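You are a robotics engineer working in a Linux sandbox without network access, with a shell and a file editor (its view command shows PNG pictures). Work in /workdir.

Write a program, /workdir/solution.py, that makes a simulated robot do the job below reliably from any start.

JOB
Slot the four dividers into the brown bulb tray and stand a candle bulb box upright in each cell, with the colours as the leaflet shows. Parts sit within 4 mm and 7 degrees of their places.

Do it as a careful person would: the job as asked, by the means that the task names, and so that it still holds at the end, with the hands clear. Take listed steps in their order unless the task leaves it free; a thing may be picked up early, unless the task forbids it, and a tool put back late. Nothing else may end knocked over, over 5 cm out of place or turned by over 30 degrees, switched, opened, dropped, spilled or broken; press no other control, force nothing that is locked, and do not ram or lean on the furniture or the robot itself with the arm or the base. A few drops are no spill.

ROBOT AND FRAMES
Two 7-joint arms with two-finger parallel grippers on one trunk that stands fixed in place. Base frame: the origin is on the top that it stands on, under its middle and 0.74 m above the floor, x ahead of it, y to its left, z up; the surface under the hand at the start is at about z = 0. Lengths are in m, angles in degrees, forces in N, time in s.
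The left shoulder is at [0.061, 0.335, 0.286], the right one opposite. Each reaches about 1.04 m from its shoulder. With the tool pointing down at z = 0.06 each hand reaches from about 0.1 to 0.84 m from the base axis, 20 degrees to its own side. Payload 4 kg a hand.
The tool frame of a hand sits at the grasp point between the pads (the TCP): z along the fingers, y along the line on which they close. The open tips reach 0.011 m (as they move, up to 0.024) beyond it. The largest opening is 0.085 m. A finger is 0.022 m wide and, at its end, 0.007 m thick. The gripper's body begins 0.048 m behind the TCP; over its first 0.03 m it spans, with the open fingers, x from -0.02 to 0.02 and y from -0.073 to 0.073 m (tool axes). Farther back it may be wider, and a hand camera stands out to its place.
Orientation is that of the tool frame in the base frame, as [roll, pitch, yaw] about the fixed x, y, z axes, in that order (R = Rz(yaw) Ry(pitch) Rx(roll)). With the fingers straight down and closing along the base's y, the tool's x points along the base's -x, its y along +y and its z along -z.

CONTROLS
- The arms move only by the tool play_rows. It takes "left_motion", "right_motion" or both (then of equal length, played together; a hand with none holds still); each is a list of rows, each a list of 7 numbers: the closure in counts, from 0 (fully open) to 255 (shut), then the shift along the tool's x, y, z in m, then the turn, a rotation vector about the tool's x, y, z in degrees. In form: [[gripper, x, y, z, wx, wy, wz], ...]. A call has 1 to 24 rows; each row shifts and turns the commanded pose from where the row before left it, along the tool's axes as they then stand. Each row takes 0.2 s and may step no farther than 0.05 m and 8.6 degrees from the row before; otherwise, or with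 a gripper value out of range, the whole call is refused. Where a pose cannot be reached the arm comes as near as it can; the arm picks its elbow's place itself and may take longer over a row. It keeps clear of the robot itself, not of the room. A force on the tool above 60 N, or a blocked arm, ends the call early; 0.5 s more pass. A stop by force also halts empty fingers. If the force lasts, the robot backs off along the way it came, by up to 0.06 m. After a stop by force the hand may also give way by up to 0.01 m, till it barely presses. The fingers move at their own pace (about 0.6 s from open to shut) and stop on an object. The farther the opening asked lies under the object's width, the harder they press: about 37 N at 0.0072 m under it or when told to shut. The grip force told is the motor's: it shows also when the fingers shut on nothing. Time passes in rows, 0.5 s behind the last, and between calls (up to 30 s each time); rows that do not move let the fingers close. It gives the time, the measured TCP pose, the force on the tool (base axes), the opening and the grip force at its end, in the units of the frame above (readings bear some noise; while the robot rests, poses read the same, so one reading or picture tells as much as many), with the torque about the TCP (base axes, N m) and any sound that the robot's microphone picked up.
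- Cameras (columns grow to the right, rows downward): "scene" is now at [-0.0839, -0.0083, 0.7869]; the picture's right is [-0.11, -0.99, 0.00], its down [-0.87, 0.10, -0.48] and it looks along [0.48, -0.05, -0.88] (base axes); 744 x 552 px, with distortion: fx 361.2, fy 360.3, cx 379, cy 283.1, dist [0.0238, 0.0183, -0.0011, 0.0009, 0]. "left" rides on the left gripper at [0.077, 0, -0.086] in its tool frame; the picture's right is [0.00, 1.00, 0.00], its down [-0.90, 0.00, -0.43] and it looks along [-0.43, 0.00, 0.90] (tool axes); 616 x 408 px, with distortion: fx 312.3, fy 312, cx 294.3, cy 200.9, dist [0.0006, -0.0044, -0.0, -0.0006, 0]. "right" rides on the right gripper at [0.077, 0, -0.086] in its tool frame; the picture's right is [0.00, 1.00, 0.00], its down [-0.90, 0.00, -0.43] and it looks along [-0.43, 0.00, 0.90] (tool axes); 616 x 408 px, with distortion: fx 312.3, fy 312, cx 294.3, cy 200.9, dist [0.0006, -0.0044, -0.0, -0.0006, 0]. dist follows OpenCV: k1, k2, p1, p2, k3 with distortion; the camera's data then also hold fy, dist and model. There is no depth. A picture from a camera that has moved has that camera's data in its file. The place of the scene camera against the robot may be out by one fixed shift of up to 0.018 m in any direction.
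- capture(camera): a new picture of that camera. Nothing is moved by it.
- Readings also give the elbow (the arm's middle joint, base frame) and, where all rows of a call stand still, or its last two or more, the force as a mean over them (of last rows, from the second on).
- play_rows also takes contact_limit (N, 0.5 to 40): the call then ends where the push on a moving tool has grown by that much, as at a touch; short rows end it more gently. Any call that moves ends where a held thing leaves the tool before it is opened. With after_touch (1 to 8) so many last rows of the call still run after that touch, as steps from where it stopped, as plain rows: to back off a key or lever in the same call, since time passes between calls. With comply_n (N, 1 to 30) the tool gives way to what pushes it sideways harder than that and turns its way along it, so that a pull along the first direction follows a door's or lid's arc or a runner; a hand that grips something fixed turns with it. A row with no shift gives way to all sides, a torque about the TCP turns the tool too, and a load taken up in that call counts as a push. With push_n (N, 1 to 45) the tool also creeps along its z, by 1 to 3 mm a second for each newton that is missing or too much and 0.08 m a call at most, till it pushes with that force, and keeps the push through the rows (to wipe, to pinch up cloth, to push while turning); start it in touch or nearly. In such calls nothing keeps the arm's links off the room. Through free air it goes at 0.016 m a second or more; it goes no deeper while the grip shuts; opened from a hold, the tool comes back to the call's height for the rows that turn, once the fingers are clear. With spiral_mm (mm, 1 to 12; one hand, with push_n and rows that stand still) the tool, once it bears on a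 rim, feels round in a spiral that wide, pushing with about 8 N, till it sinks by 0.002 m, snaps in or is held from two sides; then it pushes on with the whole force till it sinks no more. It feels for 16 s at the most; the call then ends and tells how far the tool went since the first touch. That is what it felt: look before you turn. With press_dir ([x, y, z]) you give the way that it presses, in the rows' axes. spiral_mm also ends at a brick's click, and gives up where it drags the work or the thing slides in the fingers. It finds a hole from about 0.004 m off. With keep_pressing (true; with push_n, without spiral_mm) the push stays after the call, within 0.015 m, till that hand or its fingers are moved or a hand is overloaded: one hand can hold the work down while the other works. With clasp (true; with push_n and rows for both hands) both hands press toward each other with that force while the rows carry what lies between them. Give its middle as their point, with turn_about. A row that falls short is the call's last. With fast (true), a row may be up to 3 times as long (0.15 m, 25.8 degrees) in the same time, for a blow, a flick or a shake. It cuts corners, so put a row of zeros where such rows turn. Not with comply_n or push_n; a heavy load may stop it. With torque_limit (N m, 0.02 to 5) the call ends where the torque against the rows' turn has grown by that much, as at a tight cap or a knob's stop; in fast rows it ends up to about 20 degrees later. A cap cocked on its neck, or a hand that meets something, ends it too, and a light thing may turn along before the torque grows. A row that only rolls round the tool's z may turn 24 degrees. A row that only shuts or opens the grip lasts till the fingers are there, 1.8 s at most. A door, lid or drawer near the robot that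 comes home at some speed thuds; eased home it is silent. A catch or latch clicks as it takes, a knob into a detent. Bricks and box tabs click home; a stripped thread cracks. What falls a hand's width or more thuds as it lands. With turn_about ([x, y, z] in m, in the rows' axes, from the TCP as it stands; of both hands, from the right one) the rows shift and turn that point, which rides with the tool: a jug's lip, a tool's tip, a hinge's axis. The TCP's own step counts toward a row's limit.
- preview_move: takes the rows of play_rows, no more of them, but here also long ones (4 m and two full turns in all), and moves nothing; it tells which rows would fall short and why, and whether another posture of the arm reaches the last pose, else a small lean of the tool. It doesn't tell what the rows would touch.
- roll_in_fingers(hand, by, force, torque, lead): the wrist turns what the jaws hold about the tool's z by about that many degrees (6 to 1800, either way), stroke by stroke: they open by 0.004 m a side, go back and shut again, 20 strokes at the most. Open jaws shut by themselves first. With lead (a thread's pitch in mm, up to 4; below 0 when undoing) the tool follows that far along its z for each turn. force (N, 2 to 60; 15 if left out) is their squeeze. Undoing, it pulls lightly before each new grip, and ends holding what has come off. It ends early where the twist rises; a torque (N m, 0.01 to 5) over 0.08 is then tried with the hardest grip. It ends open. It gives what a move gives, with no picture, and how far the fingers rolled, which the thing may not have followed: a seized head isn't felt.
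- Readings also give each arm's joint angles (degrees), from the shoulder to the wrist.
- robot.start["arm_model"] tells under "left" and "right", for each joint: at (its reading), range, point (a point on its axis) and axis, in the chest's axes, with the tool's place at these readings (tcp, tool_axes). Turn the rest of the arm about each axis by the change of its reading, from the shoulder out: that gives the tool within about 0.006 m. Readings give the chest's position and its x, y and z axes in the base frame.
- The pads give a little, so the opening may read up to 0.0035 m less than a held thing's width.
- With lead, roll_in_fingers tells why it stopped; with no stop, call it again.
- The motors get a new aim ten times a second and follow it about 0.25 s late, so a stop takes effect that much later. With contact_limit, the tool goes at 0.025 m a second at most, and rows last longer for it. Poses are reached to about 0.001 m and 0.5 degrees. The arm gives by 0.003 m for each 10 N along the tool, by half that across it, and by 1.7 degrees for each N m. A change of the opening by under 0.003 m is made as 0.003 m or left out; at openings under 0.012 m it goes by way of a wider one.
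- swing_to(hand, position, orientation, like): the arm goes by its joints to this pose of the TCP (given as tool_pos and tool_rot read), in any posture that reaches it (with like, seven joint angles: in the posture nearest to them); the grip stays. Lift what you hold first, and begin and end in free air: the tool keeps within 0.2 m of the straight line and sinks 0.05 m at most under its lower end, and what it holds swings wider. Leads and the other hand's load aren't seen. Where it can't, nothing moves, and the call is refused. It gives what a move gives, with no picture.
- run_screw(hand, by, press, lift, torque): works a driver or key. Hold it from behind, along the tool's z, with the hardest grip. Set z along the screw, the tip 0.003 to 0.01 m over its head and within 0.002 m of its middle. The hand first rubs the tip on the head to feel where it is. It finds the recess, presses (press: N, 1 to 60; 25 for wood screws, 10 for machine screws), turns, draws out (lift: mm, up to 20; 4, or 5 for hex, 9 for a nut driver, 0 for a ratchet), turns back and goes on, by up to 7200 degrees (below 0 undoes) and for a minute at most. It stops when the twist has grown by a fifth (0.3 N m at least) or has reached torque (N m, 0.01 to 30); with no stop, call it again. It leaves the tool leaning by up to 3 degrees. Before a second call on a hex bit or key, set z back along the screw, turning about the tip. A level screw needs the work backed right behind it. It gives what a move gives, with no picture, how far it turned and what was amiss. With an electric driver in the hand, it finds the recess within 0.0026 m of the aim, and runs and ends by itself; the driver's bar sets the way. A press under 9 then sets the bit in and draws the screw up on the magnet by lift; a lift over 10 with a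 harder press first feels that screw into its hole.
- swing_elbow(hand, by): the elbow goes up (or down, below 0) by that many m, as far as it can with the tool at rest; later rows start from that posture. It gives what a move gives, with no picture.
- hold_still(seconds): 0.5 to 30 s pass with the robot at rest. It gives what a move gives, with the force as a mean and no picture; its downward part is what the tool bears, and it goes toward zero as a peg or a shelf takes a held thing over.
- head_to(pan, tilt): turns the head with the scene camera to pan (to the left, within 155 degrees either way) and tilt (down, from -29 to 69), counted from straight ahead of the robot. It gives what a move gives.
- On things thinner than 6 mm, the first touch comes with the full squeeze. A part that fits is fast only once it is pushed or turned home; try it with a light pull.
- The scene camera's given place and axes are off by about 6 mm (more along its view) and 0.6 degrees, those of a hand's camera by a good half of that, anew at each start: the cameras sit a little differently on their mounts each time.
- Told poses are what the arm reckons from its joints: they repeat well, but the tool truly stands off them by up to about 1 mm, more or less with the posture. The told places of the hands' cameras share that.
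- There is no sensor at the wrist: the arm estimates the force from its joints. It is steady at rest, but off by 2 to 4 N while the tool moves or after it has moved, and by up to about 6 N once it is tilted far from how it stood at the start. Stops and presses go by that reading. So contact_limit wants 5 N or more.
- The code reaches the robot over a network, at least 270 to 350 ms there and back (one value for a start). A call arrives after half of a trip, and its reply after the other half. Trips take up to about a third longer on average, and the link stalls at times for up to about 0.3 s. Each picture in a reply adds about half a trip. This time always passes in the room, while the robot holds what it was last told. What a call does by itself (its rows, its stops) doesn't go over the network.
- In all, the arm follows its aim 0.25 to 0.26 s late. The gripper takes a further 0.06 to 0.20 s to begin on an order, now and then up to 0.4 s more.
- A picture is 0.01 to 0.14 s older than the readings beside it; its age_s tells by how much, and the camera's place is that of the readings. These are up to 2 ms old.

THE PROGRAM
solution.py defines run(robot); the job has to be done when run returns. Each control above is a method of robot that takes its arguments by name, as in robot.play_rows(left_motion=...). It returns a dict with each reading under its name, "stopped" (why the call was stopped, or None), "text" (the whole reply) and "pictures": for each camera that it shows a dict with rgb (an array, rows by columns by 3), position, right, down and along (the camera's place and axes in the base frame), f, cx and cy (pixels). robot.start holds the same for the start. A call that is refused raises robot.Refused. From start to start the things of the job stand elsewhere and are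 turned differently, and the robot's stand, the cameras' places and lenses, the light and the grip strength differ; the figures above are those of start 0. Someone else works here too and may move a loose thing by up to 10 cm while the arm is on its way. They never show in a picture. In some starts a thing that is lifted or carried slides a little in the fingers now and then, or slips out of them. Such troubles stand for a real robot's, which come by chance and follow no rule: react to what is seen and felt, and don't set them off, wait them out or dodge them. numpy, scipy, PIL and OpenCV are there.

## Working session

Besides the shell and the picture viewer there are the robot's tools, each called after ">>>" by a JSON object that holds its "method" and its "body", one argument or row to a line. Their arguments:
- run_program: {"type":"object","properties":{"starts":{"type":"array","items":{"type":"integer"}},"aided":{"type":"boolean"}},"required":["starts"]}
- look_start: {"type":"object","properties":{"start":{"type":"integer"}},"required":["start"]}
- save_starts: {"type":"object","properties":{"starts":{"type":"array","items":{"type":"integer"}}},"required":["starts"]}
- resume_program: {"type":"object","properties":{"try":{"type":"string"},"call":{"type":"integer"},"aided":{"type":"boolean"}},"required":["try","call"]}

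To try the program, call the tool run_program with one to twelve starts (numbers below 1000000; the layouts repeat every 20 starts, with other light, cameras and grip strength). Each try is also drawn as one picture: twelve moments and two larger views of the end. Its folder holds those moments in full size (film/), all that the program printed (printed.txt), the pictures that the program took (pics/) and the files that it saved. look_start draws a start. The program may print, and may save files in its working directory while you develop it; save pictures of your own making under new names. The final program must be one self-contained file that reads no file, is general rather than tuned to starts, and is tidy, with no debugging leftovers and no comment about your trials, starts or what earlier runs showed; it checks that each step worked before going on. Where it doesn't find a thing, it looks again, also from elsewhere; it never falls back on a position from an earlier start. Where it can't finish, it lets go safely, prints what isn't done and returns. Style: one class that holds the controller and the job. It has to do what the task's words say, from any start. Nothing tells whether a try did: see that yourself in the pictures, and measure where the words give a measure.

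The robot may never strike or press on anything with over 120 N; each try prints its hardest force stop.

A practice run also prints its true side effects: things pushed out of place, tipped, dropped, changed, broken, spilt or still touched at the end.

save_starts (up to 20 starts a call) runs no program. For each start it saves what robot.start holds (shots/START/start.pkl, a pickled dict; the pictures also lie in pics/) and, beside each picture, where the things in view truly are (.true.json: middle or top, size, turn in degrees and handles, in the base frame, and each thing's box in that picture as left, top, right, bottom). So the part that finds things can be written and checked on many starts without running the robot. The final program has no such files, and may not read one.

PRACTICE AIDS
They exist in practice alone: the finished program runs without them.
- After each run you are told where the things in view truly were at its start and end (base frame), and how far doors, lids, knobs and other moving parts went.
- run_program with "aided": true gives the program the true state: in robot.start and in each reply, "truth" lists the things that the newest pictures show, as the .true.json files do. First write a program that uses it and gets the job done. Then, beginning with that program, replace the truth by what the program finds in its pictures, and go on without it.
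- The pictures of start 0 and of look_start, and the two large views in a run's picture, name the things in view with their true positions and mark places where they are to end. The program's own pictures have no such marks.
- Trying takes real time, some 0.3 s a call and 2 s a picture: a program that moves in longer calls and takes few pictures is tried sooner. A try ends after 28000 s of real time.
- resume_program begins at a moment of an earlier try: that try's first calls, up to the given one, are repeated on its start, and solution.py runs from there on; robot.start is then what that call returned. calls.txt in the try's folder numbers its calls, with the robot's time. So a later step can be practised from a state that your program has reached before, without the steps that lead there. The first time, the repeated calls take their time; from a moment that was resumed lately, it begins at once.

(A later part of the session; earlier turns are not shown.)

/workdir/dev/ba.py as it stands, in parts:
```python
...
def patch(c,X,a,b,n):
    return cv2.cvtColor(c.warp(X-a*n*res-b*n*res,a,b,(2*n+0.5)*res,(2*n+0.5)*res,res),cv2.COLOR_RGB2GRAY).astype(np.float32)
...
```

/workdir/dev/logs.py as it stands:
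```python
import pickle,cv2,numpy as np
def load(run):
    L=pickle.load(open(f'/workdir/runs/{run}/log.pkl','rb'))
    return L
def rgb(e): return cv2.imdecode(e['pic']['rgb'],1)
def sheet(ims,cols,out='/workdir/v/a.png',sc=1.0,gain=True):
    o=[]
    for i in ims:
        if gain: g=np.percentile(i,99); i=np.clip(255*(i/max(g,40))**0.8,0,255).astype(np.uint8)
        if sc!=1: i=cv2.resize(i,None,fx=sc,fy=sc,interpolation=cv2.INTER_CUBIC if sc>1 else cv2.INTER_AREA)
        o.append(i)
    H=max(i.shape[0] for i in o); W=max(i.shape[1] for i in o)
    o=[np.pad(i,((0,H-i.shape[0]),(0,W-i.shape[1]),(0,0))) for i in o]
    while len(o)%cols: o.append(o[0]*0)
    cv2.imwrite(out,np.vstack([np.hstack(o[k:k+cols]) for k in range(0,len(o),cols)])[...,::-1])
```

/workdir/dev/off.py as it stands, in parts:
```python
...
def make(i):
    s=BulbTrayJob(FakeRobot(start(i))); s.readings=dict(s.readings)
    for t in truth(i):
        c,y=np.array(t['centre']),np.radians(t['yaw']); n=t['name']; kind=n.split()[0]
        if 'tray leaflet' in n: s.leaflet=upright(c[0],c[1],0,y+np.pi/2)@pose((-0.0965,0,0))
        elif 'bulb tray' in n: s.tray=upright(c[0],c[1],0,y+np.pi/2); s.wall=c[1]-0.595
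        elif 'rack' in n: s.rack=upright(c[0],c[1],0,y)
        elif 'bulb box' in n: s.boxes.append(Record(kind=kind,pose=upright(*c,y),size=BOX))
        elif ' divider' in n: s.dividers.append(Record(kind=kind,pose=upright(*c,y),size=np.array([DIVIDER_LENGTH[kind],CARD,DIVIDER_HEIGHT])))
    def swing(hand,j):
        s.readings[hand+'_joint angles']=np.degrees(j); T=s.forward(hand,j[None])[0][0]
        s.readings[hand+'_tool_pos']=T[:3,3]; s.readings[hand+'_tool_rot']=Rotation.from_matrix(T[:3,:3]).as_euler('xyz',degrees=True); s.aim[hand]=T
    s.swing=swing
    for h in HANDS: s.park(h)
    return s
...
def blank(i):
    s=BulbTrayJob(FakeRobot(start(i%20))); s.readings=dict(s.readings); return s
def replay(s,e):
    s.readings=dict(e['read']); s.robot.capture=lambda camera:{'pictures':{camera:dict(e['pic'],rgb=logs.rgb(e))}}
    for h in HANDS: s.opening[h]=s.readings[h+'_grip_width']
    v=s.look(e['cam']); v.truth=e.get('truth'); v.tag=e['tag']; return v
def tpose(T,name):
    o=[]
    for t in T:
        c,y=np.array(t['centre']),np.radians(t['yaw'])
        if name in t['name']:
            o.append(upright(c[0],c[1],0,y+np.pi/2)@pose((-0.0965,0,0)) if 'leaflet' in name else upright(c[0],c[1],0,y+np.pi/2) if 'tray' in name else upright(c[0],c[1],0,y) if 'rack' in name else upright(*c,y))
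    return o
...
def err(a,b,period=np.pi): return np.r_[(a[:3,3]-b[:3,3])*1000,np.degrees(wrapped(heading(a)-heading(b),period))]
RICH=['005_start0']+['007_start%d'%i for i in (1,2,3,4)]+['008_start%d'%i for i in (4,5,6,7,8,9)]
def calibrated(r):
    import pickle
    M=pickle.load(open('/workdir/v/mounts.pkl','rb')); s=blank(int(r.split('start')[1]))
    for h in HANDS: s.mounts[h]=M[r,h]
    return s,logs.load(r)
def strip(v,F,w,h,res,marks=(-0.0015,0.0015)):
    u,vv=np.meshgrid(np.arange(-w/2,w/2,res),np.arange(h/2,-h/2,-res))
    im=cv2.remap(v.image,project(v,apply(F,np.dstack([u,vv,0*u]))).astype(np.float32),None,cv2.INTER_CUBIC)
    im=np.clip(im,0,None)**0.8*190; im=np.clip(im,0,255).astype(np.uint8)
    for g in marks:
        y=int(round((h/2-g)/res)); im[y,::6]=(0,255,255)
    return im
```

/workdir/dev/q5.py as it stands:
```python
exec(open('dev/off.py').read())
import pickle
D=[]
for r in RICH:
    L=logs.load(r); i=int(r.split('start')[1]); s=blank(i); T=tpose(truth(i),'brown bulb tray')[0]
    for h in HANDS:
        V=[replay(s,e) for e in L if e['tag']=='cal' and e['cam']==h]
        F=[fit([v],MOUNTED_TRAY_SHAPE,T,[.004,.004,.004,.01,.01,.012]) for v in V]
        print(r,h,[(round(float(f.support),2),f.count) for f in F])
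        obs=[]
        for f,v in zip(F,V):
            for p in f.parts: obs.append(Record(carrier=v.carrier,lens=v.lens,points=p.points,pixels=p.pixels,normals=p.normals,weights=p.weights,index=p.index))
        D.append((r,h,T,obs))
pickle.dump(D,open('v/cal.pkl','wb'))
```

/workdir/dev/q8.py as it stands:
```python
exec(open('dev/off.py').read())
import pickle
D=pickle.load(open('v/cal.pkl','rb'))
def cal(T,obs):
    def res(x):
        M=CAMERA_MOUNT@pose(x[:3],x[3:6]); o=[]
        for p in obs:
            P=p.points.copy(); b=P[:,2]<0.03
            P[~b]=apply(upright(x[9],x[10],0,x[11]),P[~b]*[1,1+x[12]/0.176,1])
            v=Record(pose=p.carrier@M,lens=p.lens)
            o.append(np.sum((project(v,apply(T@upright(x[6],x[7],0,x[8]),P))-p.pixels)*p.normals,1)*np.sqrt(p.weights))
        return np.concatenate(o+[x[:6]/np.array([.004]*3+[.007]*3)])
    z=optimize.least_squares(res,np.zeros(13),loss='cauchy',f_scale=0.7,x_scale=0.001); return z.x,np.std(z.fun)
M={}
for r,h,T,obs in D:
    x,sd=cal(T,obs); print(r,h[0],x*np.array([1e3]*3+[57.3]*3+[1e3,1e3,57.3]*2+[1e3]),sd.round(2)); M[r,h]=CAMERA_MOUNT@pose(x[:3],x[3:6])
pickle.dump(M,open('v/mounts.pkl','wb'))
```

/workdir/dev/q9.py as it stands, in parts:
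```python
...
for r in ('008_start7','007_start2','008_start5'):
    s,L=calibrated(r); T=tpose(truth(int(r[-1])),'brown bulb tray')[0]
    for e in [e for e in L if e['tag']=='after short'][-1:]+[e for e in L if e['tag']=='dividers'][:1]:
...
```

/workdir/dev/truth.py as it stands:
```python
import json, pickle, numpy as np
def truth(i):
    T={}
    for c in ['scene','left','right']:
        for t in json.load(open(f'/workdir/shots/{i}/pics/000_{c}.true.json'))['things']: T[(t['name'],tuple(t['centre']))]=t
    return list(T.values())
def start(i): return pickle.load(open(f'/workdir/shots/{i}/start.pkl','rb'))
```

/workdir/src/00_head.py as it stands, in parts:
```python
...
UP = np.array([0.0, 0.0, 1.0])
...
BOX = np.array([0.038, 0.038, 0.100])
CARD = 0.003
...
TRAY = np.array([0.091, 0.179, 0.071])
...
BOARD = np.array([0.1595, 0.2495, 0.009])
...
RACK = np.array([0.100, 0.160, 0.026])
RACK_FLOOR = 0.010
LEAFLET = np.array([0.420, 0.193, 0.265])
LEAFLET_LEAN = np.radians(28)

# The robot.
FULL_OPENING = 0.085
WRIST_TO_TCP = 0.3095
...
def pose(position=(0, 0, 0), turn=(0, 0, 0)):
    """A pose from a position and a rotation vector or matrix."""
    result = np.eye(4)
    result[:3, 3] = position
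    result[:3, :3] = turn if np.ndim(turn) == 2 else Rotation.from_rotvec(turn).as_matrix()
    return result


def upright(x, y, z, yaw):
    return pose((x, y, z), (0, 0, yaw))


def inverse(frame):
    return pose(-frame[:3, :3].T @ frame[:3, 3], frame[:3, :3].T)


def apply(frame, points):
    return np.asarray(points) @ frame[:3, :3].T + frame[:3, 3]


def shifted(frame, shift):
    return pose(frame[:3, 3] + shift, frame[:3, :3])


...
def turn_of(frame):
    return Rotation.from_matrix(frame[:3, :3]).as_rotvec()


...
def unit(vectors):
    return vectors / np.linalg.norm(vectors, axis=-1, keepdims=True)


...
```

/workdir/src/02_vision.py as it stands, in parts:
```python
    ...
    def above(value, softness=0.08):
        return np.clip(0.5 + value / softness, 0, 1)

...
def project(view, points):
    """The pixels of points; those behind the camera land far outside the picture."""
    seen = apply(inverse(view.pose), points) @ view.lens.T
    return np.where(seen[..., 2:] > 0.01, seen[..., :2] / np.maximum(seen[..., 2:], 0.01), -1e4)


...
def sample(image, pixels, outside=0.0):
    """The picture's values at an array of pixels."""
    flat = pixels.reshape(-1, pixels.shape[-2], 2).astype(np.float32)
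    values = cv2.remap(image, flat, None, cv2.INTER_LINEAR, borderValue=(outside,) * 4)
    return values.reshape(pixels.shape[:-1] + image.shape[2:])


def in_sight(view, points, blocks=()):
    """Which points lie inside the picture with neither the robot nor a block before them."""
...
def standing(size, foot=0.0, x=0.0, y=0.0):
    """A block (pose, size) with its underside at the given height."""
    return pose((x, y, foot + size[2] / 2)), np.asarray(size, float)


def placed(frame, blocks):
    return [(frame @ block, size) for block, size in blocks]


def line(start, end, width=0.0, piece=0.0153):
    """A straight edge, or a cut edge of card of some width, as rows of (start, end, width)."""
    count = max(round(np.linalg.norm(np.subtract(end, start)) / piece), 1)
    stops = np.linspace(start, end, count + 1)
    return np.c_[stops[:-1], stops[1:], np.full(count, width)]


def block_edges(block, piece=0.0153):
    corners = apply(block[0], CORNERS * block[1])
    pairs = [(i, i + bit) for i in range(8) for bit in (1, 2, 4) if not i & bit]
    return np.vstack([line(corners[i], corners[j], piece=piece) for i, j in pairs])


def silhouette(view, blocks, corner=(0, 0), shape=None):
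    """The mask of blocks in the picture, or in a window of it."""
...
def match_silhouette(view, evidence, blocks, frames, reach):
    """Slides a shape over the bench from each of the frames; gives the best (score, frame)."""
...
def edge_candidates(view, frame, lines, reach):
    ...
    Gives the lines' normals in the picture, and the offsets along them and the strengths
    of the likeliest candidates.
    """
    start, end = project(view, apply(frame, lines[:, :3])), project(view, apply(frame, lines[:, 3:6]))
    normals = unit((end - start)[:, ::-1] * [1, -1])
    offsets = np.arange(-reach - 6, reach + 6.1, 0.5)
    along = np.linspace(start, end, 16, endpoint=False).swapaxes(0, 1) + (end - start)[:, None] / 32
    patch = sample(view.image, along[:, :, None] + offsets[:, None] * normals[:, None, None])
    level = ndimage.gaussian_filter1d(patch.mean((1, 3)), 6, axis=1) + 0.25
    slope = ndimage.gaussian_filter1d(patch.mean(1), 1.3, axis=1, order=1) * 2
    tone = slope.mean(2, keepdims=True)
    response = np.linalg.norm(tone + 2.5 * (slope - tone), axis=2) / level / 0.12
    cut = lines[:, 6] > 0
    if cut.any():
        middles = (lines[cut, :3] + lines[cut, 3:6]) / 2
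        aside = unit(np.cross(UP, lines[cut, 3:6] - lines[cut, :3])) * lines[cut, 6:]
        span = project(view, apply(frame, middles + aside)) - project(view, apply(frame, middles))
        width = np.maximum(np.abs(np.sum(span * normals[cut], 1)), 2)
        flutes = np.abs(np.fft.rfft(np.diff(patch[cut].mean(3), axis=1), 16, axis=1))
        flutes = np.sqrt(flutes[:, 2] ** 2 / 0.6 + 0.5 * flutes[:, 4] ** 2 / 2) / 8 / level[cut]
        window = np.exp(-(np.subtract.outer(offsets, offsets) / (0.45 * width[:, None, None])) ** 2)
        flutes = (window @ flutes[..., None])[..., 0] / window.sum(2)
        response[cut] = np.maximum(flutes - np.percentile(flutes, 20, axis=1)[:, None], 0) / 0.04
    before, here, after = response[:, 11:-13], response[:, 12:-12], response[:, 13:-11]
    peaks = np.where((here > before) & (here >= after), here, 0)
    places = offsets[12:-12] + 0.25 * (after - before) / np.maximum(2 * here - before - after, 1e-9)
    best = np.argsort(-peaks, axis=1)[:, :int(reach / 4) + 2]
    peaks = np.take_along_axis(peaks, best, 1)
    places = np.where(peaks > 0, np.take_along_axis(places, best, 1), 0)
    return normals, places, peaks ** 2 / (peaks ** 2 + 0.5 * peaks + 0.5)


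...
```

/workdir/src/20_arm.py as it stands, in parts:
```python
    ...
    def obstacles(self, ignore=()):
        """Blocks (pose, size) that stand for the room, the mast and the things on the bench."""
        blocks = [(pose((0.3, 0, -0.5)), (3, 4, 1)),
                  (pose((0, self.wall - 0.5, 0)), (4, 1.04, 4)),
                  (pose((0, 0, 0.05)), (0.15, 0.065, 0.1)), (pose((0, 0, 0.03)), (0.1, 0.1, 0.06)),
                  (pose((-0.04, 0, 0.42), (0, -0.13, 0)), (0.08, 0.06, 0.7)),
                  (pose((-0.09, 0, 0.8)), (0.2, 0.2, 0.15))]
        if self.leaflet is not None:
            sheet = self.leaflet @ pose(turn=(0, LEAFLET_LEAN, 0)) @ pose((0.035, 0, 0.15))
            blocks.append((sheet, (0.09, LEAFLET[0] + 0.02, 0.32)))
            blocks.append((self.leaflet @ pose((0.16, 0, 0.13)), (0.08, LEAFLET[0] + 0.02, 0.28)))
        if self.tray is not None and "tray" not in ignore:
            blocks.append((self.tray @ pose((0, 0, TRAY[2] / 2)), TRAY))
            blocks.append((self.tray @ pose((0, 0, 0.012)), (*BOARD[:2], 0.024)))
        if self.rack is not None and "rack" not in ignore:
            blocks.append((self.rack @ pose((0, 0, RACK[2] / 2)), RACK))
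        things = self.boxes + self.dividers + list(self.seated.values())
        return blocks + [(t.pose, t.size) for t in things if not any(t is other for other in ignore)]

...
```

View /workdir/v/a.png

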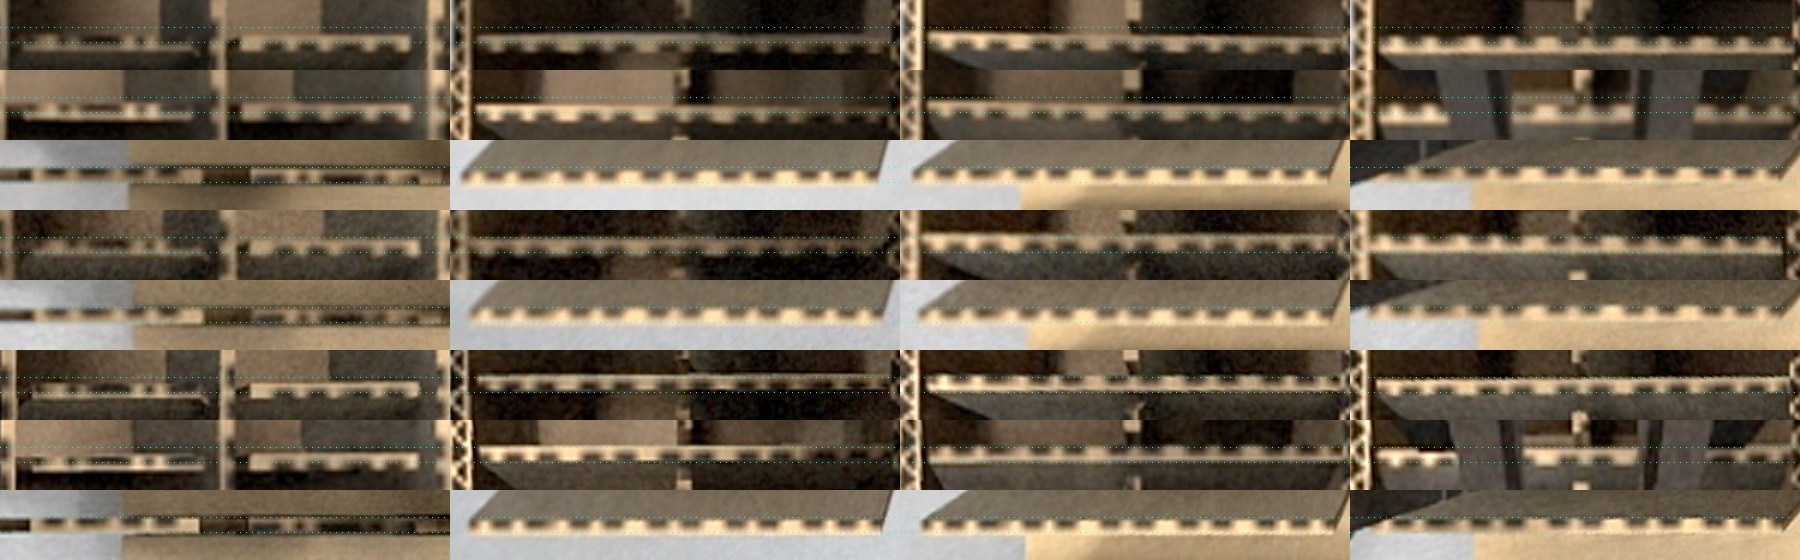

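```bash
cd /workdir && python3 - <<'E'
s=open('src/02_vision.py').read()
a=s.index("    level = ndimage.gaussian_filter1d(patch.mean((1, 3))")
b=s.index("    before, here, after =")
s=s[:a]+'''    level = ndimage.gaussian_filter1d(patch.mean((1, 3)), 6, axis=1) + 0.25
    cut = lines[:, 6] > 0
    profile = np.where(cut[:, None, None], np.sort(patch, axis=1)[:, -4:].mean(1), patch.mean(1))
    slope = ndimage.gaussian_filter1d(profile, 1.3, axis=1, order=1) * 2
    tone = slope.mean(2, keepdims=True)
    response = np.linalg.norm(tone + 2.5 * (slope - tone), axis=2) / level / 0.08
    if cut.any():
        middles = (lines[cut, :3] + lines[cut, 3:6]) / 2
        aside = unit(np.cross(UP, lines[cut, 3:6] - lines[cut, :3])) * lines[cut, 6:]
        span = project(view, apply(frame, middles + aside)) - project(view, apply(frame, middles))
        width = np.maximum(np.abs(np.sum(span * normals[cut], 1)), 2)[:, None, None]
        apart = np.abs(np.subtract.outer(offsets, offsets))

        def gathered(values, window):
            return (window @ values[..., None])[..., 0] / window.sum(2)

        ripple = ndimage.gaussian_filter1d(patch[cut].mean(3), 0.8, axis=1, order=1).std(1) / level[cut]
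        flutes = gathered(ripple, np.exp(-(apart / (0.5 * width)) ** 2))
        flutes = np.maximum(flutes - np.percentile(flutes, 20, axis=1)[:, None], 0) / 0.012
        borders = gathered(np.sqrt(response[cut]), np.exp(-((apart - width / 2) / 0.6) ** 2)) ** 2
        response[cut] = np.sqrt(flutes) * borders ** 0.7
'''+s[b:]
open('src/02_vision.py','w').write(s)
E
python3 dev/q5.py | cut -c1-100 | head -8; python3 dev/q8.py | awk '{print}' | head -22
```

```text
005_start0 left [(0.73, 84), (0.76, 62), (0.72, 64), (0.83, 62), (0.77, 64), (0.72, 48)]
005_start0 right [(0.75, 84), (0.71, 61), (0.77, 62), (0.79, 62), (0.74, 62), (0.76, 47)]
007_start1 left [(0.76, 84), (0.79, 61), (0.73, 62), (0.79, 61), (0.78, 63), (0.75, 48)]
007_start1 right [(0.77, 84), (0.79, 63), (0.68, 63), (0.76, 63), (0.77, 62), (0.79, 44)]
007_start2 left [(0.74, 84), (0.78, 62), (0.7, 64), (0.78, 62), (0.68, 62)]
007_start2 right [(0.72, 84), (0.75, 63), (0.73, 62), (0.72, 64), (0.75, 62), (0.73, 44)]
007_start3 left [(0.7, 84), (0.72, 62), (0.7, 62), (0.76, 61), (0.67, 62)]
007_start3 right [(0.72, 84), (0.78, 64), (0.74, 62), (0.8, 64), (0.73, 62), (0.76, 44)]
005_start0 l [ 1.45  0.68 -7.4  -0.14  0.02 -0.01  0.28  0.23 -0.15  0.27 -0.58  0.   -0.3 ] 0.34
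005_start0 r [-0.02  1.92  0.39  0.47 -0.08 -0.11 -0.1  -0.96  0.12  0.38 -0.21  0.01 -0.47] 0.29
007_start1 l [-2.2   0.77  0.86  0.4   0.29 -0.17  0.01  1.06  0.07 -0.   -0.54 -0.03 -0.75] 0.43
007_start1 r [-0.54  2.41  2.3  -0.66  0.05 -0.03  0.07  0.16 -0.38  0.18 -0.58  0.01 -0.25] 0.88
007_start2 l [-0.2  -0.25 -0.67  0.07  0.54  0.06  0.2  -0.19 -0.08 -0.13 -0.47 -0.08 -1.38] 0.37
007_start2 r [ 2.85  3.69 -0.33 -0.22 -0.14  0.01  0.04 -0.2  -0.06 -0.11 -0.53  0.1  -0.38] 0.37
007_start3 l [ 1.92 -1.22  2.48 -0.61  0.22  0.04 -0.06 -1.43 -0.05  0.   -0.1   0.1  -1.  ] 0.53
007_start3 r [ 1.63  3.55 -0.2  -0.24 -0.33  0.18 -0.63  0.57 -0.28  0.08 -0.62 -0.05 -0.73] 0.35
007_start4 l [-2.2   1.08  4.66 -0.09 -0.06 -0.14 -0.05  0.12  0.12  0.07 -0.56 -0.02 -0.66] 0.42
007_start4 r [ 3.3  -2.08 -2.24 -0.43  0.16 -0.25  0.61 -0.53 -0.05  0.16 -0.52 -0.   -0.24] 0.37
008_start4 l [-0.83  1.86  4.75  0.1  -0.29 -0.06 -0.18  0.04 -0.1  -0.09 -0.59  0.08 -0.89] 0.34
008_start4 r [ 3.93 -2.25 -2.42 -0.47  0.05 -0.32  0.52 -0.74 -0.06 -0.02 -0.32  0.06 -0.31] 0.34
008_start5 l [-0.16  2.44 -4.75  0.25 -0.04  0.32 -0.02 -0.15  0.03 -0.16 -0.51  0.04 -0.6 ] 0.27
008_start5 r [-1.35 -2.22 11.69  0.05  0.19  0.01 -0.06  0.46 -0.03  0.31 -0.6   0.02 -0.51] 0.41
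008_start6 l [ 1.42  2.73  2.1  -0.07 -0.06 -0.37  0.17 -0.68  0.06 -0.15 -0.52  0.09 -0.39] 0.4
008_start6 r [-3.92 -0.5  -1.73 -0.08 -0.33  0.51  0.13  0.51 -0.57  0.09 -0.56  0.01 -0.37] 0.34
008_start7 l [-1.42  0.23  0.31  0.35  0.08  0.04  0.2   0.76 -0.32 -0.27 -0.82 -0.04 -0.76] 0.47
008_start7 r [ 5.79 -4.18  7.02  0.16 -0.96  0.51  0.6   1.18 -0.44 -0.01 -0.66  0.08 -0.86] 0.47
008_start8 l [ 1.94  2.42  3.71  0.17 -0.48 -0.34  0.13 -0.06 -0.13  0.08 -0.43  0.08 -0.73] 0.45
008_start8 r [-2.33  0.2   5.3  -0.29 -0.1  -0.61 -0.1  -0.09  0.32  0.02 -0.53  0.07 -0.31] 0.39
008_start9 l [ 0.5   0.58  1.77 -0.02  0.08 -0.25 -0.08 -0.14 -0.12 -0.04 -0.56  0.03 -0.32] 0.33
008_start9 r [ 0.61 -0.53  4.99  0.11  0.06  0.01  0.47 -0.81  0.07  0.15 -0.54  0.05 -0.35] 0.37
```

```bash
cd /workdir && python3 - <<'E'
s=open('src/02_vision.py').read()
a=s.index("    cut = lines[:, 6] > 0\n")
b=s.index("    before, here, after =")
s=s[:a]+'''    slope = ndimage.gaussian_filter1d(patch.mean(1), 1.3, axis=1, order=1) * 2
    tone = slope.mean(2, keepdims=True)
    response = np.linalg.norm(tone + 2.5 * (slope - tone), axis=2) / level / 0.08
    cut = lines[:, 6] > 0
    if cut.any():
        middles = (lines[cut, :3] + lines[cut, 3:6]) / 2
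        aside = unit(np.cross(UP, lines[cut, 3:6] - lines[cut, :3])) * lines[cut, 6:]
        span = project(view, apply(frame, middles + aside)) - project(view, apply(frame, middles))
        width = np.maximum(np.abs(np.sum(span * normals[cut], 1)), 2)[:, None, None]
        window = np.exp(-(np.subtract.outer(offsets, offsets) / (0.45 * width)) ** 2)
        ripple = ndimage.gaussian_filter1d(patch[cut].mean(3), 0.8, axis=1, order=1).std(1) / level[cut]
        ripple = (window @ ripple[..., None])[..., 0] / window.sum(2)
        response[cut] = np.maximum(ripple - np.percentile(ripple, 15, axis=1)[:, None], 0) / 0.01
'''+s[b:]
open('src/02_vision.py','w').write(s)
E
python3 dev/q5.py | cut -c1-100 | head -8; python3 dev/q8.py | awk '{print}' | head -22
```

```text
005_start0 left [(0.79, 84), (0.79, 61), (0.8, 64), (0.74, 63), (0.78, 64), (0.8, 48)]
005_start0 right [(0.8, 84), (0.74, 61), (0.81, 63), (0.76, 61), (0.78, 62), (0.83, 46)]
007_start1 left [(0.8, 84), (0.82, 61), (0.8, 62), (0.76, 61), (0.8, 63), (0.84, 48)]
007_start1 right [(0.82, 84), (0.82, 63), (0.8, 62), (0.77, 63), (0.82, 62), (0.85, 44)]
007_start2 left [(0.77, 84), (0.78, 62), (0.78, 64), (0.7, 62), (0.75, 62)]
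007_start2 right [(0.77, 84), (0.76, 63), (0.78, 62), (0.74, 63), (0.77, 62), (0.81, 44)]
007_start3 left [(0.74, 84), (0.73, 62), (0.74, 62), (0.66, 62), (0.72, 62)]
007_start3 right [(0.8, 84), (0.78, 65), (0.79, 62), (0.76, 64), (0.78, 62), (0.83, 44)]
005_start0 l [ 1.45  0.7  -7.29 -0.12  0.    0.07  0.26  0.24 -0.23 -0.7  -0.69 -0.04 -0.76] 0.25
005_start0 r [ 0.18  2.    0.49  0.49 -0.12 -0.11 -0.1  -0.99  0.1  -0.49 -0.19 -0.01 -0.83] 0.22
007_start1 l [-2.56  0.27  0.95  0.32  0.35 -0.17  0.    1.04  0.1  -0.54 -0.73 -0.04 -1.02] 0.32
007_start1 r [-0.36  2.85  2.5  -0.56  0.01 -0.02  0.05  0.11 -0.4  -0.52 -0.61 -0.03 -0.57] 0.28
007_start2 l [ 0.44 -1.22 -0.76 -0.11  0.42  0.05  0.23 -0.23 -0.12 -0.76 -0.5  -0.1  -0.98] 0.23
007_start2 r [ 1.97  4.08 -0.13 -0.12  0.02  0.07  0.01 -0.19 -0.06 -0.67 -0.44 -0.02 -1.02] 0.24
007_start3 l [ 0.81 -1.33  2.61 -0.62  0.44  0.03 -0.05 -1.41  0.05 -0.77 -0.15 -0.05 -1.15] 0.4
007_start3 r [ 1.8   2.81 -0.22 -0.37 -0.36  0.13 -0.61  0.58 -0.24 -0.51 -0.77 -0.01 -0.85] 0.25
007_start4 l [-2.02  0.11  4.7  -0.26 -0.12 -0.09 -0.01 -0.    0.07 -0.64 -0.65 -0.06 -0.84] 0.29
007_start4 r [ 3.36 -1.58 -1.99 -0.31  0.15 -0.25  0.58 -0.55 -0.06 -0.63 -0.51 -0.03 -0.73] 0.27
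008_start4 l [-1.29  1.19  4.78 -0.   -0.23  0.04 -0.17  0.03 -0.17 -0.6  -0.61 -0.01 -1.07] 0.27
008_start4 r [ 3.23 -1.71 -2.16 -0.34  0.17 -0.28  0.5  -0.71 -0.05 -0.62 -0.45 -0.01 -0.88] 0.27
008_start5 l [-0.3   2.05 -4.59  0.2   0.01  0.2   0.   -0.13  0.15 -0.58 -0.67 -0.02 -0.74] 0.22
008_start5 r [-0.99 -2.18 11.8   0.07  0.1   0.05 -0.07  0.33 -0.07 -0.62 -0.46 -0.02 -0.84] 0.32
008_start6 l [ 0.61  1.93  2.07 -0.2   0.07 -0.29  0.17 -0.62  0.04 -0.69 -0.28 -0.02 -1.05] 0.23
008_start6 r [-4.21  0.04 -1.41  0.06 -0.28  0.54  0.1   0.51 -0.58 -0.47 -0.63 -0.03 -0.8 ] 0.29
008_start7 l [-1.6  -0.06  0.47  0.31  0.11  0.06  0.21  0.77 -0.32 -0.7  -0.93 -0.04 -0.94] 0.29
008_start7 r [ 4.88 -4.12  7.05  0.18 -0.82  0.66  0.58  1.27 -0.52 -0.74 -0.72 -0.   -1.01] 0.35
008_start8 l [ 2.21  1.95  3.79  0.1  -0.55 -0.27  0.12 -0.09 -0.21 -0.78 -0.52 -0.02 -1.02] 0.3
008_start8 r [-2.37  0.92  5.48 -0.12 -0.1  -0.58 -0.15 -0.1   0.3  -0.71 -0.53  0.03 -0.75] 0.27
008_start9 l [ 0.08  1.08  2.13  0.11  0.16 -0.24 -0.1  -0.19 -0.1  -0.52 -0.6  -0.06 -0.76] 0.25
008_start9 r [ 0.6   0.17  5.28  0.27  0.05  0.04  0.44 -0.84  0.04 -0.63 -0.57  0.01 -0.83] 0.28
```

```bash
cd /workdir && cat > dev/q10.py <<'E'
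exec(open('dev/off.py').read())
ims=[]
for r in ('008_start7','007_start2','008_start5','008_start9'):
    s,L=calibrated(r); Lf=tpose(truth(int(r[-1])),'tray leaflet')[0]
    vs=[replay(s,e) for e in L if e['tag'] in('survey','cal')]
    sheet=Lf@pose(turn=(0,LEAFLET_LEAN,0))
    def rect(y0,y1,z0,z1,piece): 
        c=[(0,y0,z0),(0,y1,z0),(0,y1,z1),(0,y0,z1)]; return [line(c[i],c[(i+1)%4],piece=piece) for i in range(4)]
    S=Record(lines=np.vstack(rect(-.21,.21,0.002,0.299,0.03)),blocks=[])
    f=fit(vs,S,sheet,[.005,.005,0.002,0,0.02,.02]); print(r,f.support,f.count,(inverse(sheet)@f.pose)[:3,3]*1000,np.degrees(turn_of(inverse(sheet)@f.pose)))
    v=max(vs,key=lambda v:in_sight(v,apply(sheet,[(0,-.125+a,0.068+b) for a in(-.08,0,.08) for b in (-.06,.04)])).sum()-np.linalg.norm(v.pose[:3,3]-sheet[:3,3]))
    im=strip(v,f.pose@pose((0,-0.125,0.068),np.array([[0,0,-1],[-1,0,0],[0,1,0.]])),0.2,0.16,0.0004,marks=(-.031,0,.031)); 
    for k in range(-2,3): im[::6,int(250+k*0.031/0.0004)]=(0,255,255)
    ims.append(im)
logs.sheet(ims,4,gain=False)
E
python3 dev/q10.py
```

```text
008_start7 0.5515606155149362 143 [10.56 -2.46 -1.9 ] [ 0.    0.79 -1.37]
007_start2 0.8173437715151635 166 [-2.56 -0.96  3.4 ] [-0.    1.67  0.3 ]
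008_start5 0.8178960269993502 148 [-2.99  0.49  3.17] [ 0.    1.24 -0.52]
008_start9 0.8373660557516724 150 [-3.46 -1.07  3.37] [ 0.    1.75 -0.01]
```

View /workdir/v/a.png

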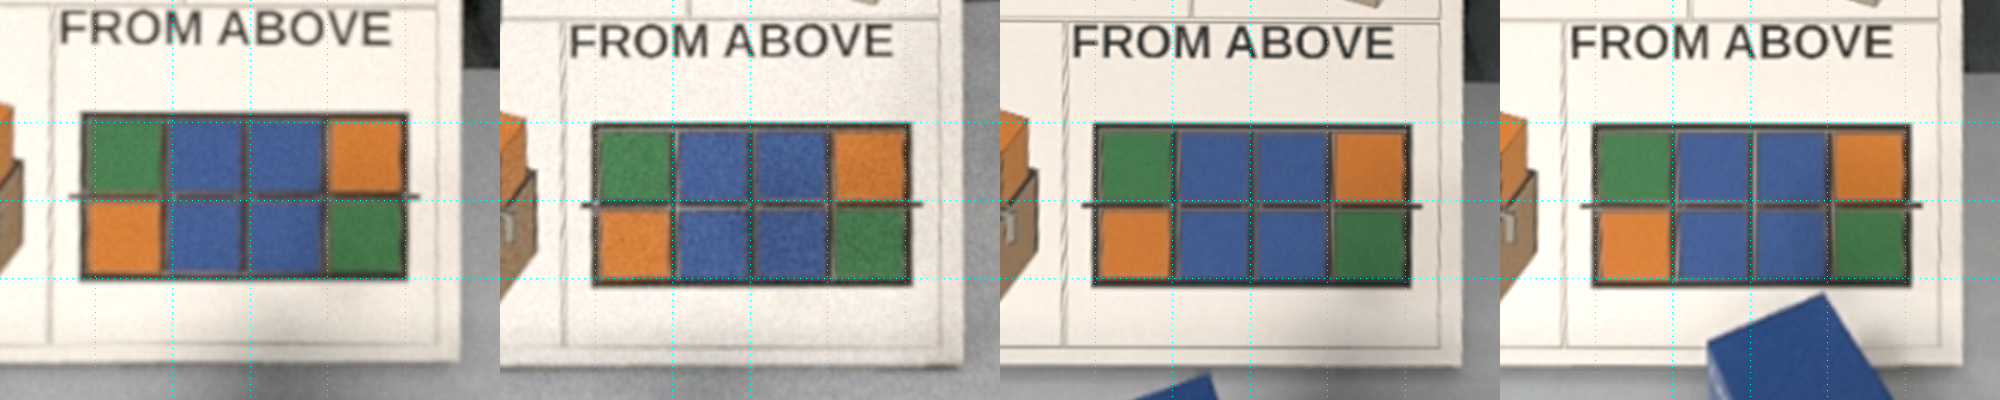

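```bash
cd /workdir && python3 - <<'E'
s=open('src/00_head.py').read()
a=s.index("LEAFLET = ");b=s.index("\n# The robot.")
s=s[:a]+'''RACK_SLOTS = (-0.06, -0.02, 0.02, 0.06)
SHEET = np.array([0.420, 0.297])
PANEL_MIDDLE = np.array([0.0, -0.126, 0.064])
PANEL_PITCH = 0.031
COLOURS = ("blue", "green", "orange")
CELLS = list(itertools.product(range(2), range(4)))
'''+s[b:]
open('src/00_head.py','w').write(s)
s=open('src/20_arm.py').read()
s=s.replace('''            sheet = self.leaflet @ pose(turn=(0, LEAFLET_LEAN, 0)) @ pose((0.035, 0, 0.15))
            blocks.append((sheet, (0.09, LEAFLET[0] + 0.02, 0.32)))
            blocks.append((self.leaflet @ pose((0.16, 0, 0.13)), (0.08, LEAFLET[0] + 0.02, 0.28)))
''','''            blocks.append((self.leaflet @ SHEET_POSE @ pose((0.035, 0, 0.15)), (0.08, SHEET[0] + 0.02, 0.31)))
            blocks.append((self.leaflet @ pose((0.16, 0, 0.13)), (0.08, SHEET[0] + 0.02, 0.28)))
''')
open('src/20_arm.py','w').write(s)
E
cat > src/03_shapes.py <<'E'
def tray_shape():
    """The flutes on the rim, which show a little off the middle of each wall."""
    x, y = (TRAY[:2] - CARD) / 2 - [0, 0.00045]
    rim = [line((side * x, -y, TRAY[2]), (side * x, y, TRAY[2]), CARD) for side in (-1, 1)]
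    rim += [line((side * 0.006, end * y, TRAY[2]), (side * (x - CARD), end * y, TRAY[2]), CARD)
            for side in (-1, 1) for end in (-1, 1)]
    return Record(lines=np.vstack(rim) - [0.0006, 0.0005, 0, 0.0006, 0.0005, 0, 0],
                  blocks=[standing(TRAY), standing(BOARD)])


def board_shape():
    lines = block_edges(standing(BOARD))
    return Record(lines=lines[np.minimum(lines[:, 2], lines[:, 5]) > BOARD[2] / 2], blocks=tray_shape().blocks)


def leaflet_shape():
    """The outlines of the sheet and of its picture of the tray from above."""
    lines = []
    for middle, size, piece in (((0, 0, SHEET[1] / 2), SHEET, 0.03), (PANEL_MIDDLE, (0.128, 0.066), 0.015)):
        corners = apply(SHEET_POSE, middle + CORNERS[[0, 1, 3, 2, 0]] * (0, *size))
        lines += [line(start, end, piece=piece) for start, end in zip(corners, corners[1:])]
    return Record(lines=np.vstack(lines), blocks=[(SHEET_POSE @ pose((0.003, 0, SHEET[1] / 2)), (0.004, *SHEET))])


def solid_shape(block):
    return Record(lines=block_edges(block), blocks=[block])


SHEET_POSE = pose((0, 0, 0.005), (0, np.radians(30), 0))
PANEL = apply(SHEET_POSE, [PANEL_MIDDLE + PANEL_PITCH * np.array([0, column - 1.5, 0.5 - row])
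                           for row, column in CELLS])
TRAY_SHAPE, BOARD_SHAPE, LEAFLET_SHAPE = tray_shape(), board_shape(), leaflet_shape()
MOUNTED_TRAY_SHAPE = Record(lines=np.vstack([TRAY_SHAPE.lines, BOARD_SHAPE.lines]), blocks=TRAY_SHAPE.blocks)
RACK_SHAPE, BOX_SHAPE = solid_shape(standing(RACK)), solid_shape((np.eye(4), BOX))
CAMERA_MOUNT = pose((0.077, 0, -0.086), Rotation.from_euler("xyz", (-25.5, 0, 90), degrees=True).as_matrix())


# ---------------------------------------------------------------------- finding things in one view

def likely_places(view, evidence, heights, blur, least):
    """Places on the bench above which the evidence is strong at all the heights, best first."""
    step = 0.005
    grid = np.stack(np.meshgrid(np.arange(-0.3, 0.8, step), np.arange(-0.85, 0.7, step), [0.0]), -1)[:, :, 0]
    score = np.mean([sample(evidence, project(view, grid + height * UP)) for height in heights], 0)
    score = ndimage.gaussian_filter(score, blur / step)
    peaks = (score == ndimage.maximum_filter(score, int(2 * blur / step) + 3)) & (score > least)
    return grid[peaks][np.argsort(-score[peaks])][:16]


def find_leaflet(view):
    """The pose of the leaflet that shows eight coloured cells on white paper, or None."""
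    ring = [(0, y, z) for y in np.linspace(-0.05, 0.05, 4) for z in (-0.042, 0.042)]
    ring += [(0, y, z) for y in (-0.072, 0.073) for z in (-0.02, 0.02)]
    places = np.array(list(itertools.product(np.arange(0.25, 0.8, 0.007), np.arange(-0.5, 0.5, 0.007), [0])))
    coloured = cv2.blur(sum(view.colours[colour] for colour in COLOURS), (3, 3))
    best = (0.3, None)
    for yaw in np.radians(np.arange(-40, 41, 8)):
        turned = upright(0, 0, 0, yaw)
        cells = sample(coloured, project(view, places[:, None] + apply(turned, PANEL)))
        paper = sample(view.colours["paper"],
                       project(view, places[:, None] + apply(turned @ SHEET_POSE, PANEL_MIDDLE + ring)))
        score = cells.mean(1) ** 2 * paper.mean(1)
        if score.max() > best[0]:
            best = (score.max(), shifted(turned, places[score.argmax()]))
    if best[1] is None:
        return None
    found = fit([view], LEAFLET_SHAPE, best[1] @ pose((0.037, -0.126, 0)) @ pose((-0.037, 0.126, 0)),
                (0.012, 0.008, 0, 0, 0, 0.07))
    return found.pose if found.support > 0.45 else None


def find_brown(view, shape, hidden=()):
    """The poses at which a brown thing's shape fits the picture, with their scores, best first."""
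    evidence = view.colours["brown"] * (1 - silhouette(view, hidden))
    found = [match_silhouette(view, evidence, shape.blocks,
                              [upright(*place, yaw) for yaw in np.radians(np.arange(-90, 90, 7.5))], 0.05)
             for place in likely_places(view, evidence, [0.02], 0.03, 0.2)[:6]]
    return sorted(found, key=lambda entry: -entry[0])


def find_boxes(view, hidden, lying=False):
    """The bulb boxes that stand (or lie) on the bench, apart from those behind the hidden blocks."""
    free = view.clear * (1 - silhouette(view, hidden))
    coloured = sum(view.colours[colour] for colour in COLOURS)
    boxes = []
    for colour in COLOURS:
        evidence = view.colours[colour] * free
        visible = free * np.clip(1 - coloured + evidence, 0, 1)
        candidates = []
        for place in likely_places(view, evidence, np.linspace(0.005, 0.033 if lying else 0.095, 6), 0.009, 0.4):
            frames = [upright(*place[:2], BOX[2] / 2, yaw) for yaw in np.radians(np.arange(0, 90, 11.25))]
            if lying:
                frames = [upright(*place[:2], BOX[0] / 2, yaw) @ pose(turn=(np.pi / 2, 0, 0))
                          for yaw in np.radians(np.arange(0, 180, 11.25))]
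            _, frame = match_silhouette(view, evidence + 0.4 * (1 - visible), BOX_SHAPE.blocks, frames, 0.025)
            freedom = (0.003, 0, 0.003, 0, 0.1, 0) if lying else (0.003, 0.003, 0, 0, 0, 0.12)
            candidates.append(fit([view], BOX_SHAPE, frame, freedom))
        unexplained = evidence.copy()
        for found in sorted(candidates, key=lambda found: -found.support * min(found.count, 25)):
            mask = silhouette(view, [(found.pose, BOX)]) > 0
            whole = cv2.contourArea(cv2.convexHull(np.float32(project(view, apply(found.pose, CORNERS * BOX)))))
            seen = visible[mask].sum() / whole
            filled = evidence[mask].sum() / whole / max(seen, 1e-6)
            apart = all(np.linalg.norm(box.pose[:3, 3] - found.pose[:3, 3]) > 0.036 for box in boxes)
            if apart and seen > 0.4 and filled > 0.55 and unexplained[mask].sum() > 0.25 * whole:
                boxes.append(Record(kind=colour, pose=found.pose, size=BOX, support=found.support,
                                    seen=seen, filled=filled, count=found.count))
                unexplained[mask] = 0
    return boxes


E
cat >> dev/off.py <<'E'
LEAN=['009_start%d'%i for i in list(range(10,20))+[0,1]]
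def num(r): return int(r.split('start')[1])
E
cat > dev/q11.py <<'E'
exec(open('dev/off.py').read())
import time
for r in RICH+LEAN:
    L=logs.load(r); i=num(r); s=blank(i); T=truth(i); t0=time.time()
    v=replay(s,[e for e in L if e['tag']=='scene'][0])
    lf=find_leaflet(v); o=[r]
    o.append(None if lf is None else err(lf,tpose(T,'tray leaflet')[0]).round()[[0,1,3]])
    hid=[] if lf is None else placed(lf,LEAFLET_SHAPE.blocks)
    tr=find_brown(v,TRAY_SHAPE,hid); f=fit([v],BOARD_SHAPE,tr[0][1],(.005,.005,0,0,0,.06))
    o+=[np.round([a for a,b in tr[:2]],2),err(f.pose,tpose(T,'brown bulb tray')[0]).round()[[0,1,3]],round(f.support,2)]
    rk=find_brown(v,RACK_SHAPE,hid+placed(f.pose,[(a,b+0.02) for a,b in TRAY_SHAPE.blocks]))
    o+=[[(round(a,2),err(b,tpose(T,'rack')[0]).round()[[0,1,3]].tolist()) for a,b in rk[:2]],round(time.time()-t0,1)]
    print(*o)
E
python3 dev/q11.py
```

```text
005_start0 [14. -5.  0.] [0.96 0.49] [ 9. -2.  0.] 0.66 [(0.86, [11.0, 1.0, -2.0]), (0.22, [86.0, 467.0, 57.0])] 0.4
007_start1 [-10.   8.  -0.] [0.93 0.54] [-10.   5.   0.] 0.68 [(0.79, [-10.0, 6.0, 2.0]), (0.23, [358.0, 170.0, -80.0])] 0.3
007_start2 [ 5.  8. -1.] [0.93 0.4 ] [-3. 12.  1.] 0.57 [(0.77, [-5.0, 15.0, 0.0]), (0.48, [29.0, 517.0, -23.0])] 0.4
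007_start3 [-2. -3. -0.] [0.95 0.45] [-4. -3.  0.] 0.78 [(0.76, [-1.0, -3.0, -1.0]), (0.45, [42.0, 507.0, -16.0])] 0.4
007_start4 [ 17. -19.  -1.] [0.9  0.44] [  4. -13.  -1.] 0.52 [(0.88, [10.0, -7.0, -3.0]), (0.48, [130.0, 433.0, -48.0])] 0.3
008_start4 [ 17. -19.  -1.] [0.9  0.44] [  4. -13.  -1.] 0.51 [(0.88, [10.0, -7.0, -3.0]), (0.47, [130.0, 433.0, -48.0])] 0.4
008_start5 [ 21. -10.  -1.] [0.89 0.87] [ 9. -5. -0.] 0.62 [(0.76, [14.0, -2.0, -3.0]), (0.47, [136.0, 537.0, -25.0])] 0.4
008_start6 [ 6. 14.  0.] [0.94 0.38] [ 3. 12.  0.] 0.72 [(0.73, [4.0, 14.0, -2.0]), (0.19, [81.0, 467.0, 6.0])] 0.4
008_start7 [ 0. -4. -1.] [0.93 0.37] [ 0. -4. -0.] 0.71 [(0.8, [5.0, -6.0, 1.0]), (0.45, [-18.0, 469.0, -74.0])] 0.4Traceback (most recent call last):
  File "/workdir/dev/q11.py", line 12, in <module>
    o+=[[(round(a,2),err(b,tpose(T,'rack')[0]).round()[[0,1,3]].tolist()) for a,b in rk[:2]],round(time.time()-t0,1)]
                           ~~~~~~~~~~~~~~~^^^
IndexError: list index out of range
```

```bash
cd /workdir && cat >> dev/off.py <<'E'
def first_truth(r,L):
    T=list(truth(num(r)))
    for e in L:
        if e['tag'].split()[0] in ('gripped','carried'): break
        for t in e['truth']:
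            if not any(u['name']==t['name'] and np.linalg.norm(np.subtract(u['centre'],t['centre']))<0.012 for u in T): T.append(t)
    return T
E
sed -i 's/T=truth(i); t0/T=first_truth(r,L); t0/; s/np.round(\[a for a,b in tr\[:2\]\],2)/[(round(a,2),round(b[1,3],2)) for a,b in tr[:2]]/' dev/q11.py; python3 dev/q11.py | sed 's/np.float64//g' | tail -17
```

```text
008_start5 [ 21. -10.  -1.] [(0.89, (-0.06)), (0.87, (-0.06))] [ 9. -5. -0.] 0.62 [(0.76, [14.0, -2.0, -3.0]), (0.47, [136.0, 537.0, -25.0])] 0.3
008_start6 [ 6. 14.  0.] [(0.94, (-0.04)), (0.38, (0.22))] [ 3. 12.  0.] 0.72 [(0.73, [4.0, 14.0, -2.0]), (0.19, [81.0, 467.0, 6.0])] 0.3
008_start7 [ 0. -4. -1.] [(0.93, (-0.11)), (0.37, (0.17))] [ 0. -4. -0.] 0.71 [(0.8, [5.0, -6.0, 1.0]), (0.45, [-18.0, 469.0, -74.0])] 0.3
008_start8 [ 14. -16.   1.] [(0.88, (0.09)), (0.4, (0.39))] [ -1. -11.  -0.] 0.55 [(0.79, [3.0, 3.0, -3.0])] 0.2
008_start9 [-11.   4.   1.] [(0.93, (-0.06)), (0.45, (0.12))] [-9. -1.  1.] 0.64 [(0.73, [-8.0, -4.0, 1.0]), (0.34, [65.0, 455.0, 16.0])] 0.3
009_start10 [ 7.  4. -0.] [(0.9, (0.1)), (0.39, (0.35))] [4. 6. 0.] 0.66 [(0.79, [3.0, 10.0, 3.0])] 0.2
009_start11 [11.  1.  1.] [(0.96, (-0.0)), (0.38, (0.29))] [8. 3. 1.] 0.74 [(0.8, [8.0, 5.0, -1.0]), (0.45, [94.0, 452.0, -24.0])] 0.3
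009_start12 [21.  6. -0.] [(0.94, (0.06)), (0.53, (0.24))] [14.  9. -0.] 0.64 [(0.95, [16.0, 14.0, -0.0]), (0.33, [77.0, 470.0, -83.0])] 0.3
009_start13 [ 10. -13.   1.] [(0.89, (-0.22)), (0.48, (0.67))] [  7. -11.   0.] 0.69 [(0.72, [5.0, -10.0, -1.0]), (0.68, [181.0, 608.0, 88.0])] 0.4
009_start14 [10.  1.  0.] [(0.92, (0.0)), (0.46, (0.25))] [5. 5. 0.] 0.69 [(0.88, [7.0, 9.0, -0.0]), (0.47, [102.0, 472.0, -53.0])] 0.3
009_start15 [ 27. -19.   1.] [(0.85, (-0.07)), (0.33, (0.69))] [ 15. -14.  -0.] 0.48 [(0.6, [17.0, -6.0, -3.0]), (0.48, [-92.0, 471.0, -26.0])] 0.3
009_start16 [13.  4.  0.] [(0.93, (-0.0)), (0.39, (0.28))] [11.  3.  0.] 0.77 [(0.81, [10.0, 3.0, 2.0]), (0.46, [88.0, 470.0, -28.0])] 0.3
009_start17 [ 11. -13.  -0.] [(0.93, (-0.11)), (0.37, (0.18))] [  5. -10.  -0.] 0.58 [(0.74, [8.0, -3.0, 1.0]), (0.47, [-11.0, 460.0, -14.0])] 0.3
009_start18 [26.  8. -1.] [(0.93, (0.0)), (0.43, (0.28))] [17.  9. -0.] 0.56 [(0.89, [20.0, 15.0, -2.0]), (0.48, [60.0, 442.0, -17.0])] 0.3
009_start19 [11.  3.  0.] [(0.85, (-0.0)), (0.42, (0.22))] [ 7.  3. -1.] 0.6 [(0.84, [9.0, 6.0, 1.0]), (0.48, [115.0, 493.0, -52.0])] 0.3
009_start0 [13. -4.  0.] [(0.95, (-0.01)), (0.49, (0.17))] [ 9. -1.  0.] 0.67 [(0.87, [11.0, 1.0, -2.0]), (0.47, [80.0, 512.0, 12.0])] 0.3
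009_start1 [-12.   8.  -0.] [(0.93, (0.05)), (0.53, (0.19))] [-12.   6.   0.] 0.68 [(0.79, [-9.0, 6.0, 2.0]), (0.23, [354.0, 150.0, -88.0])] 0.3
```

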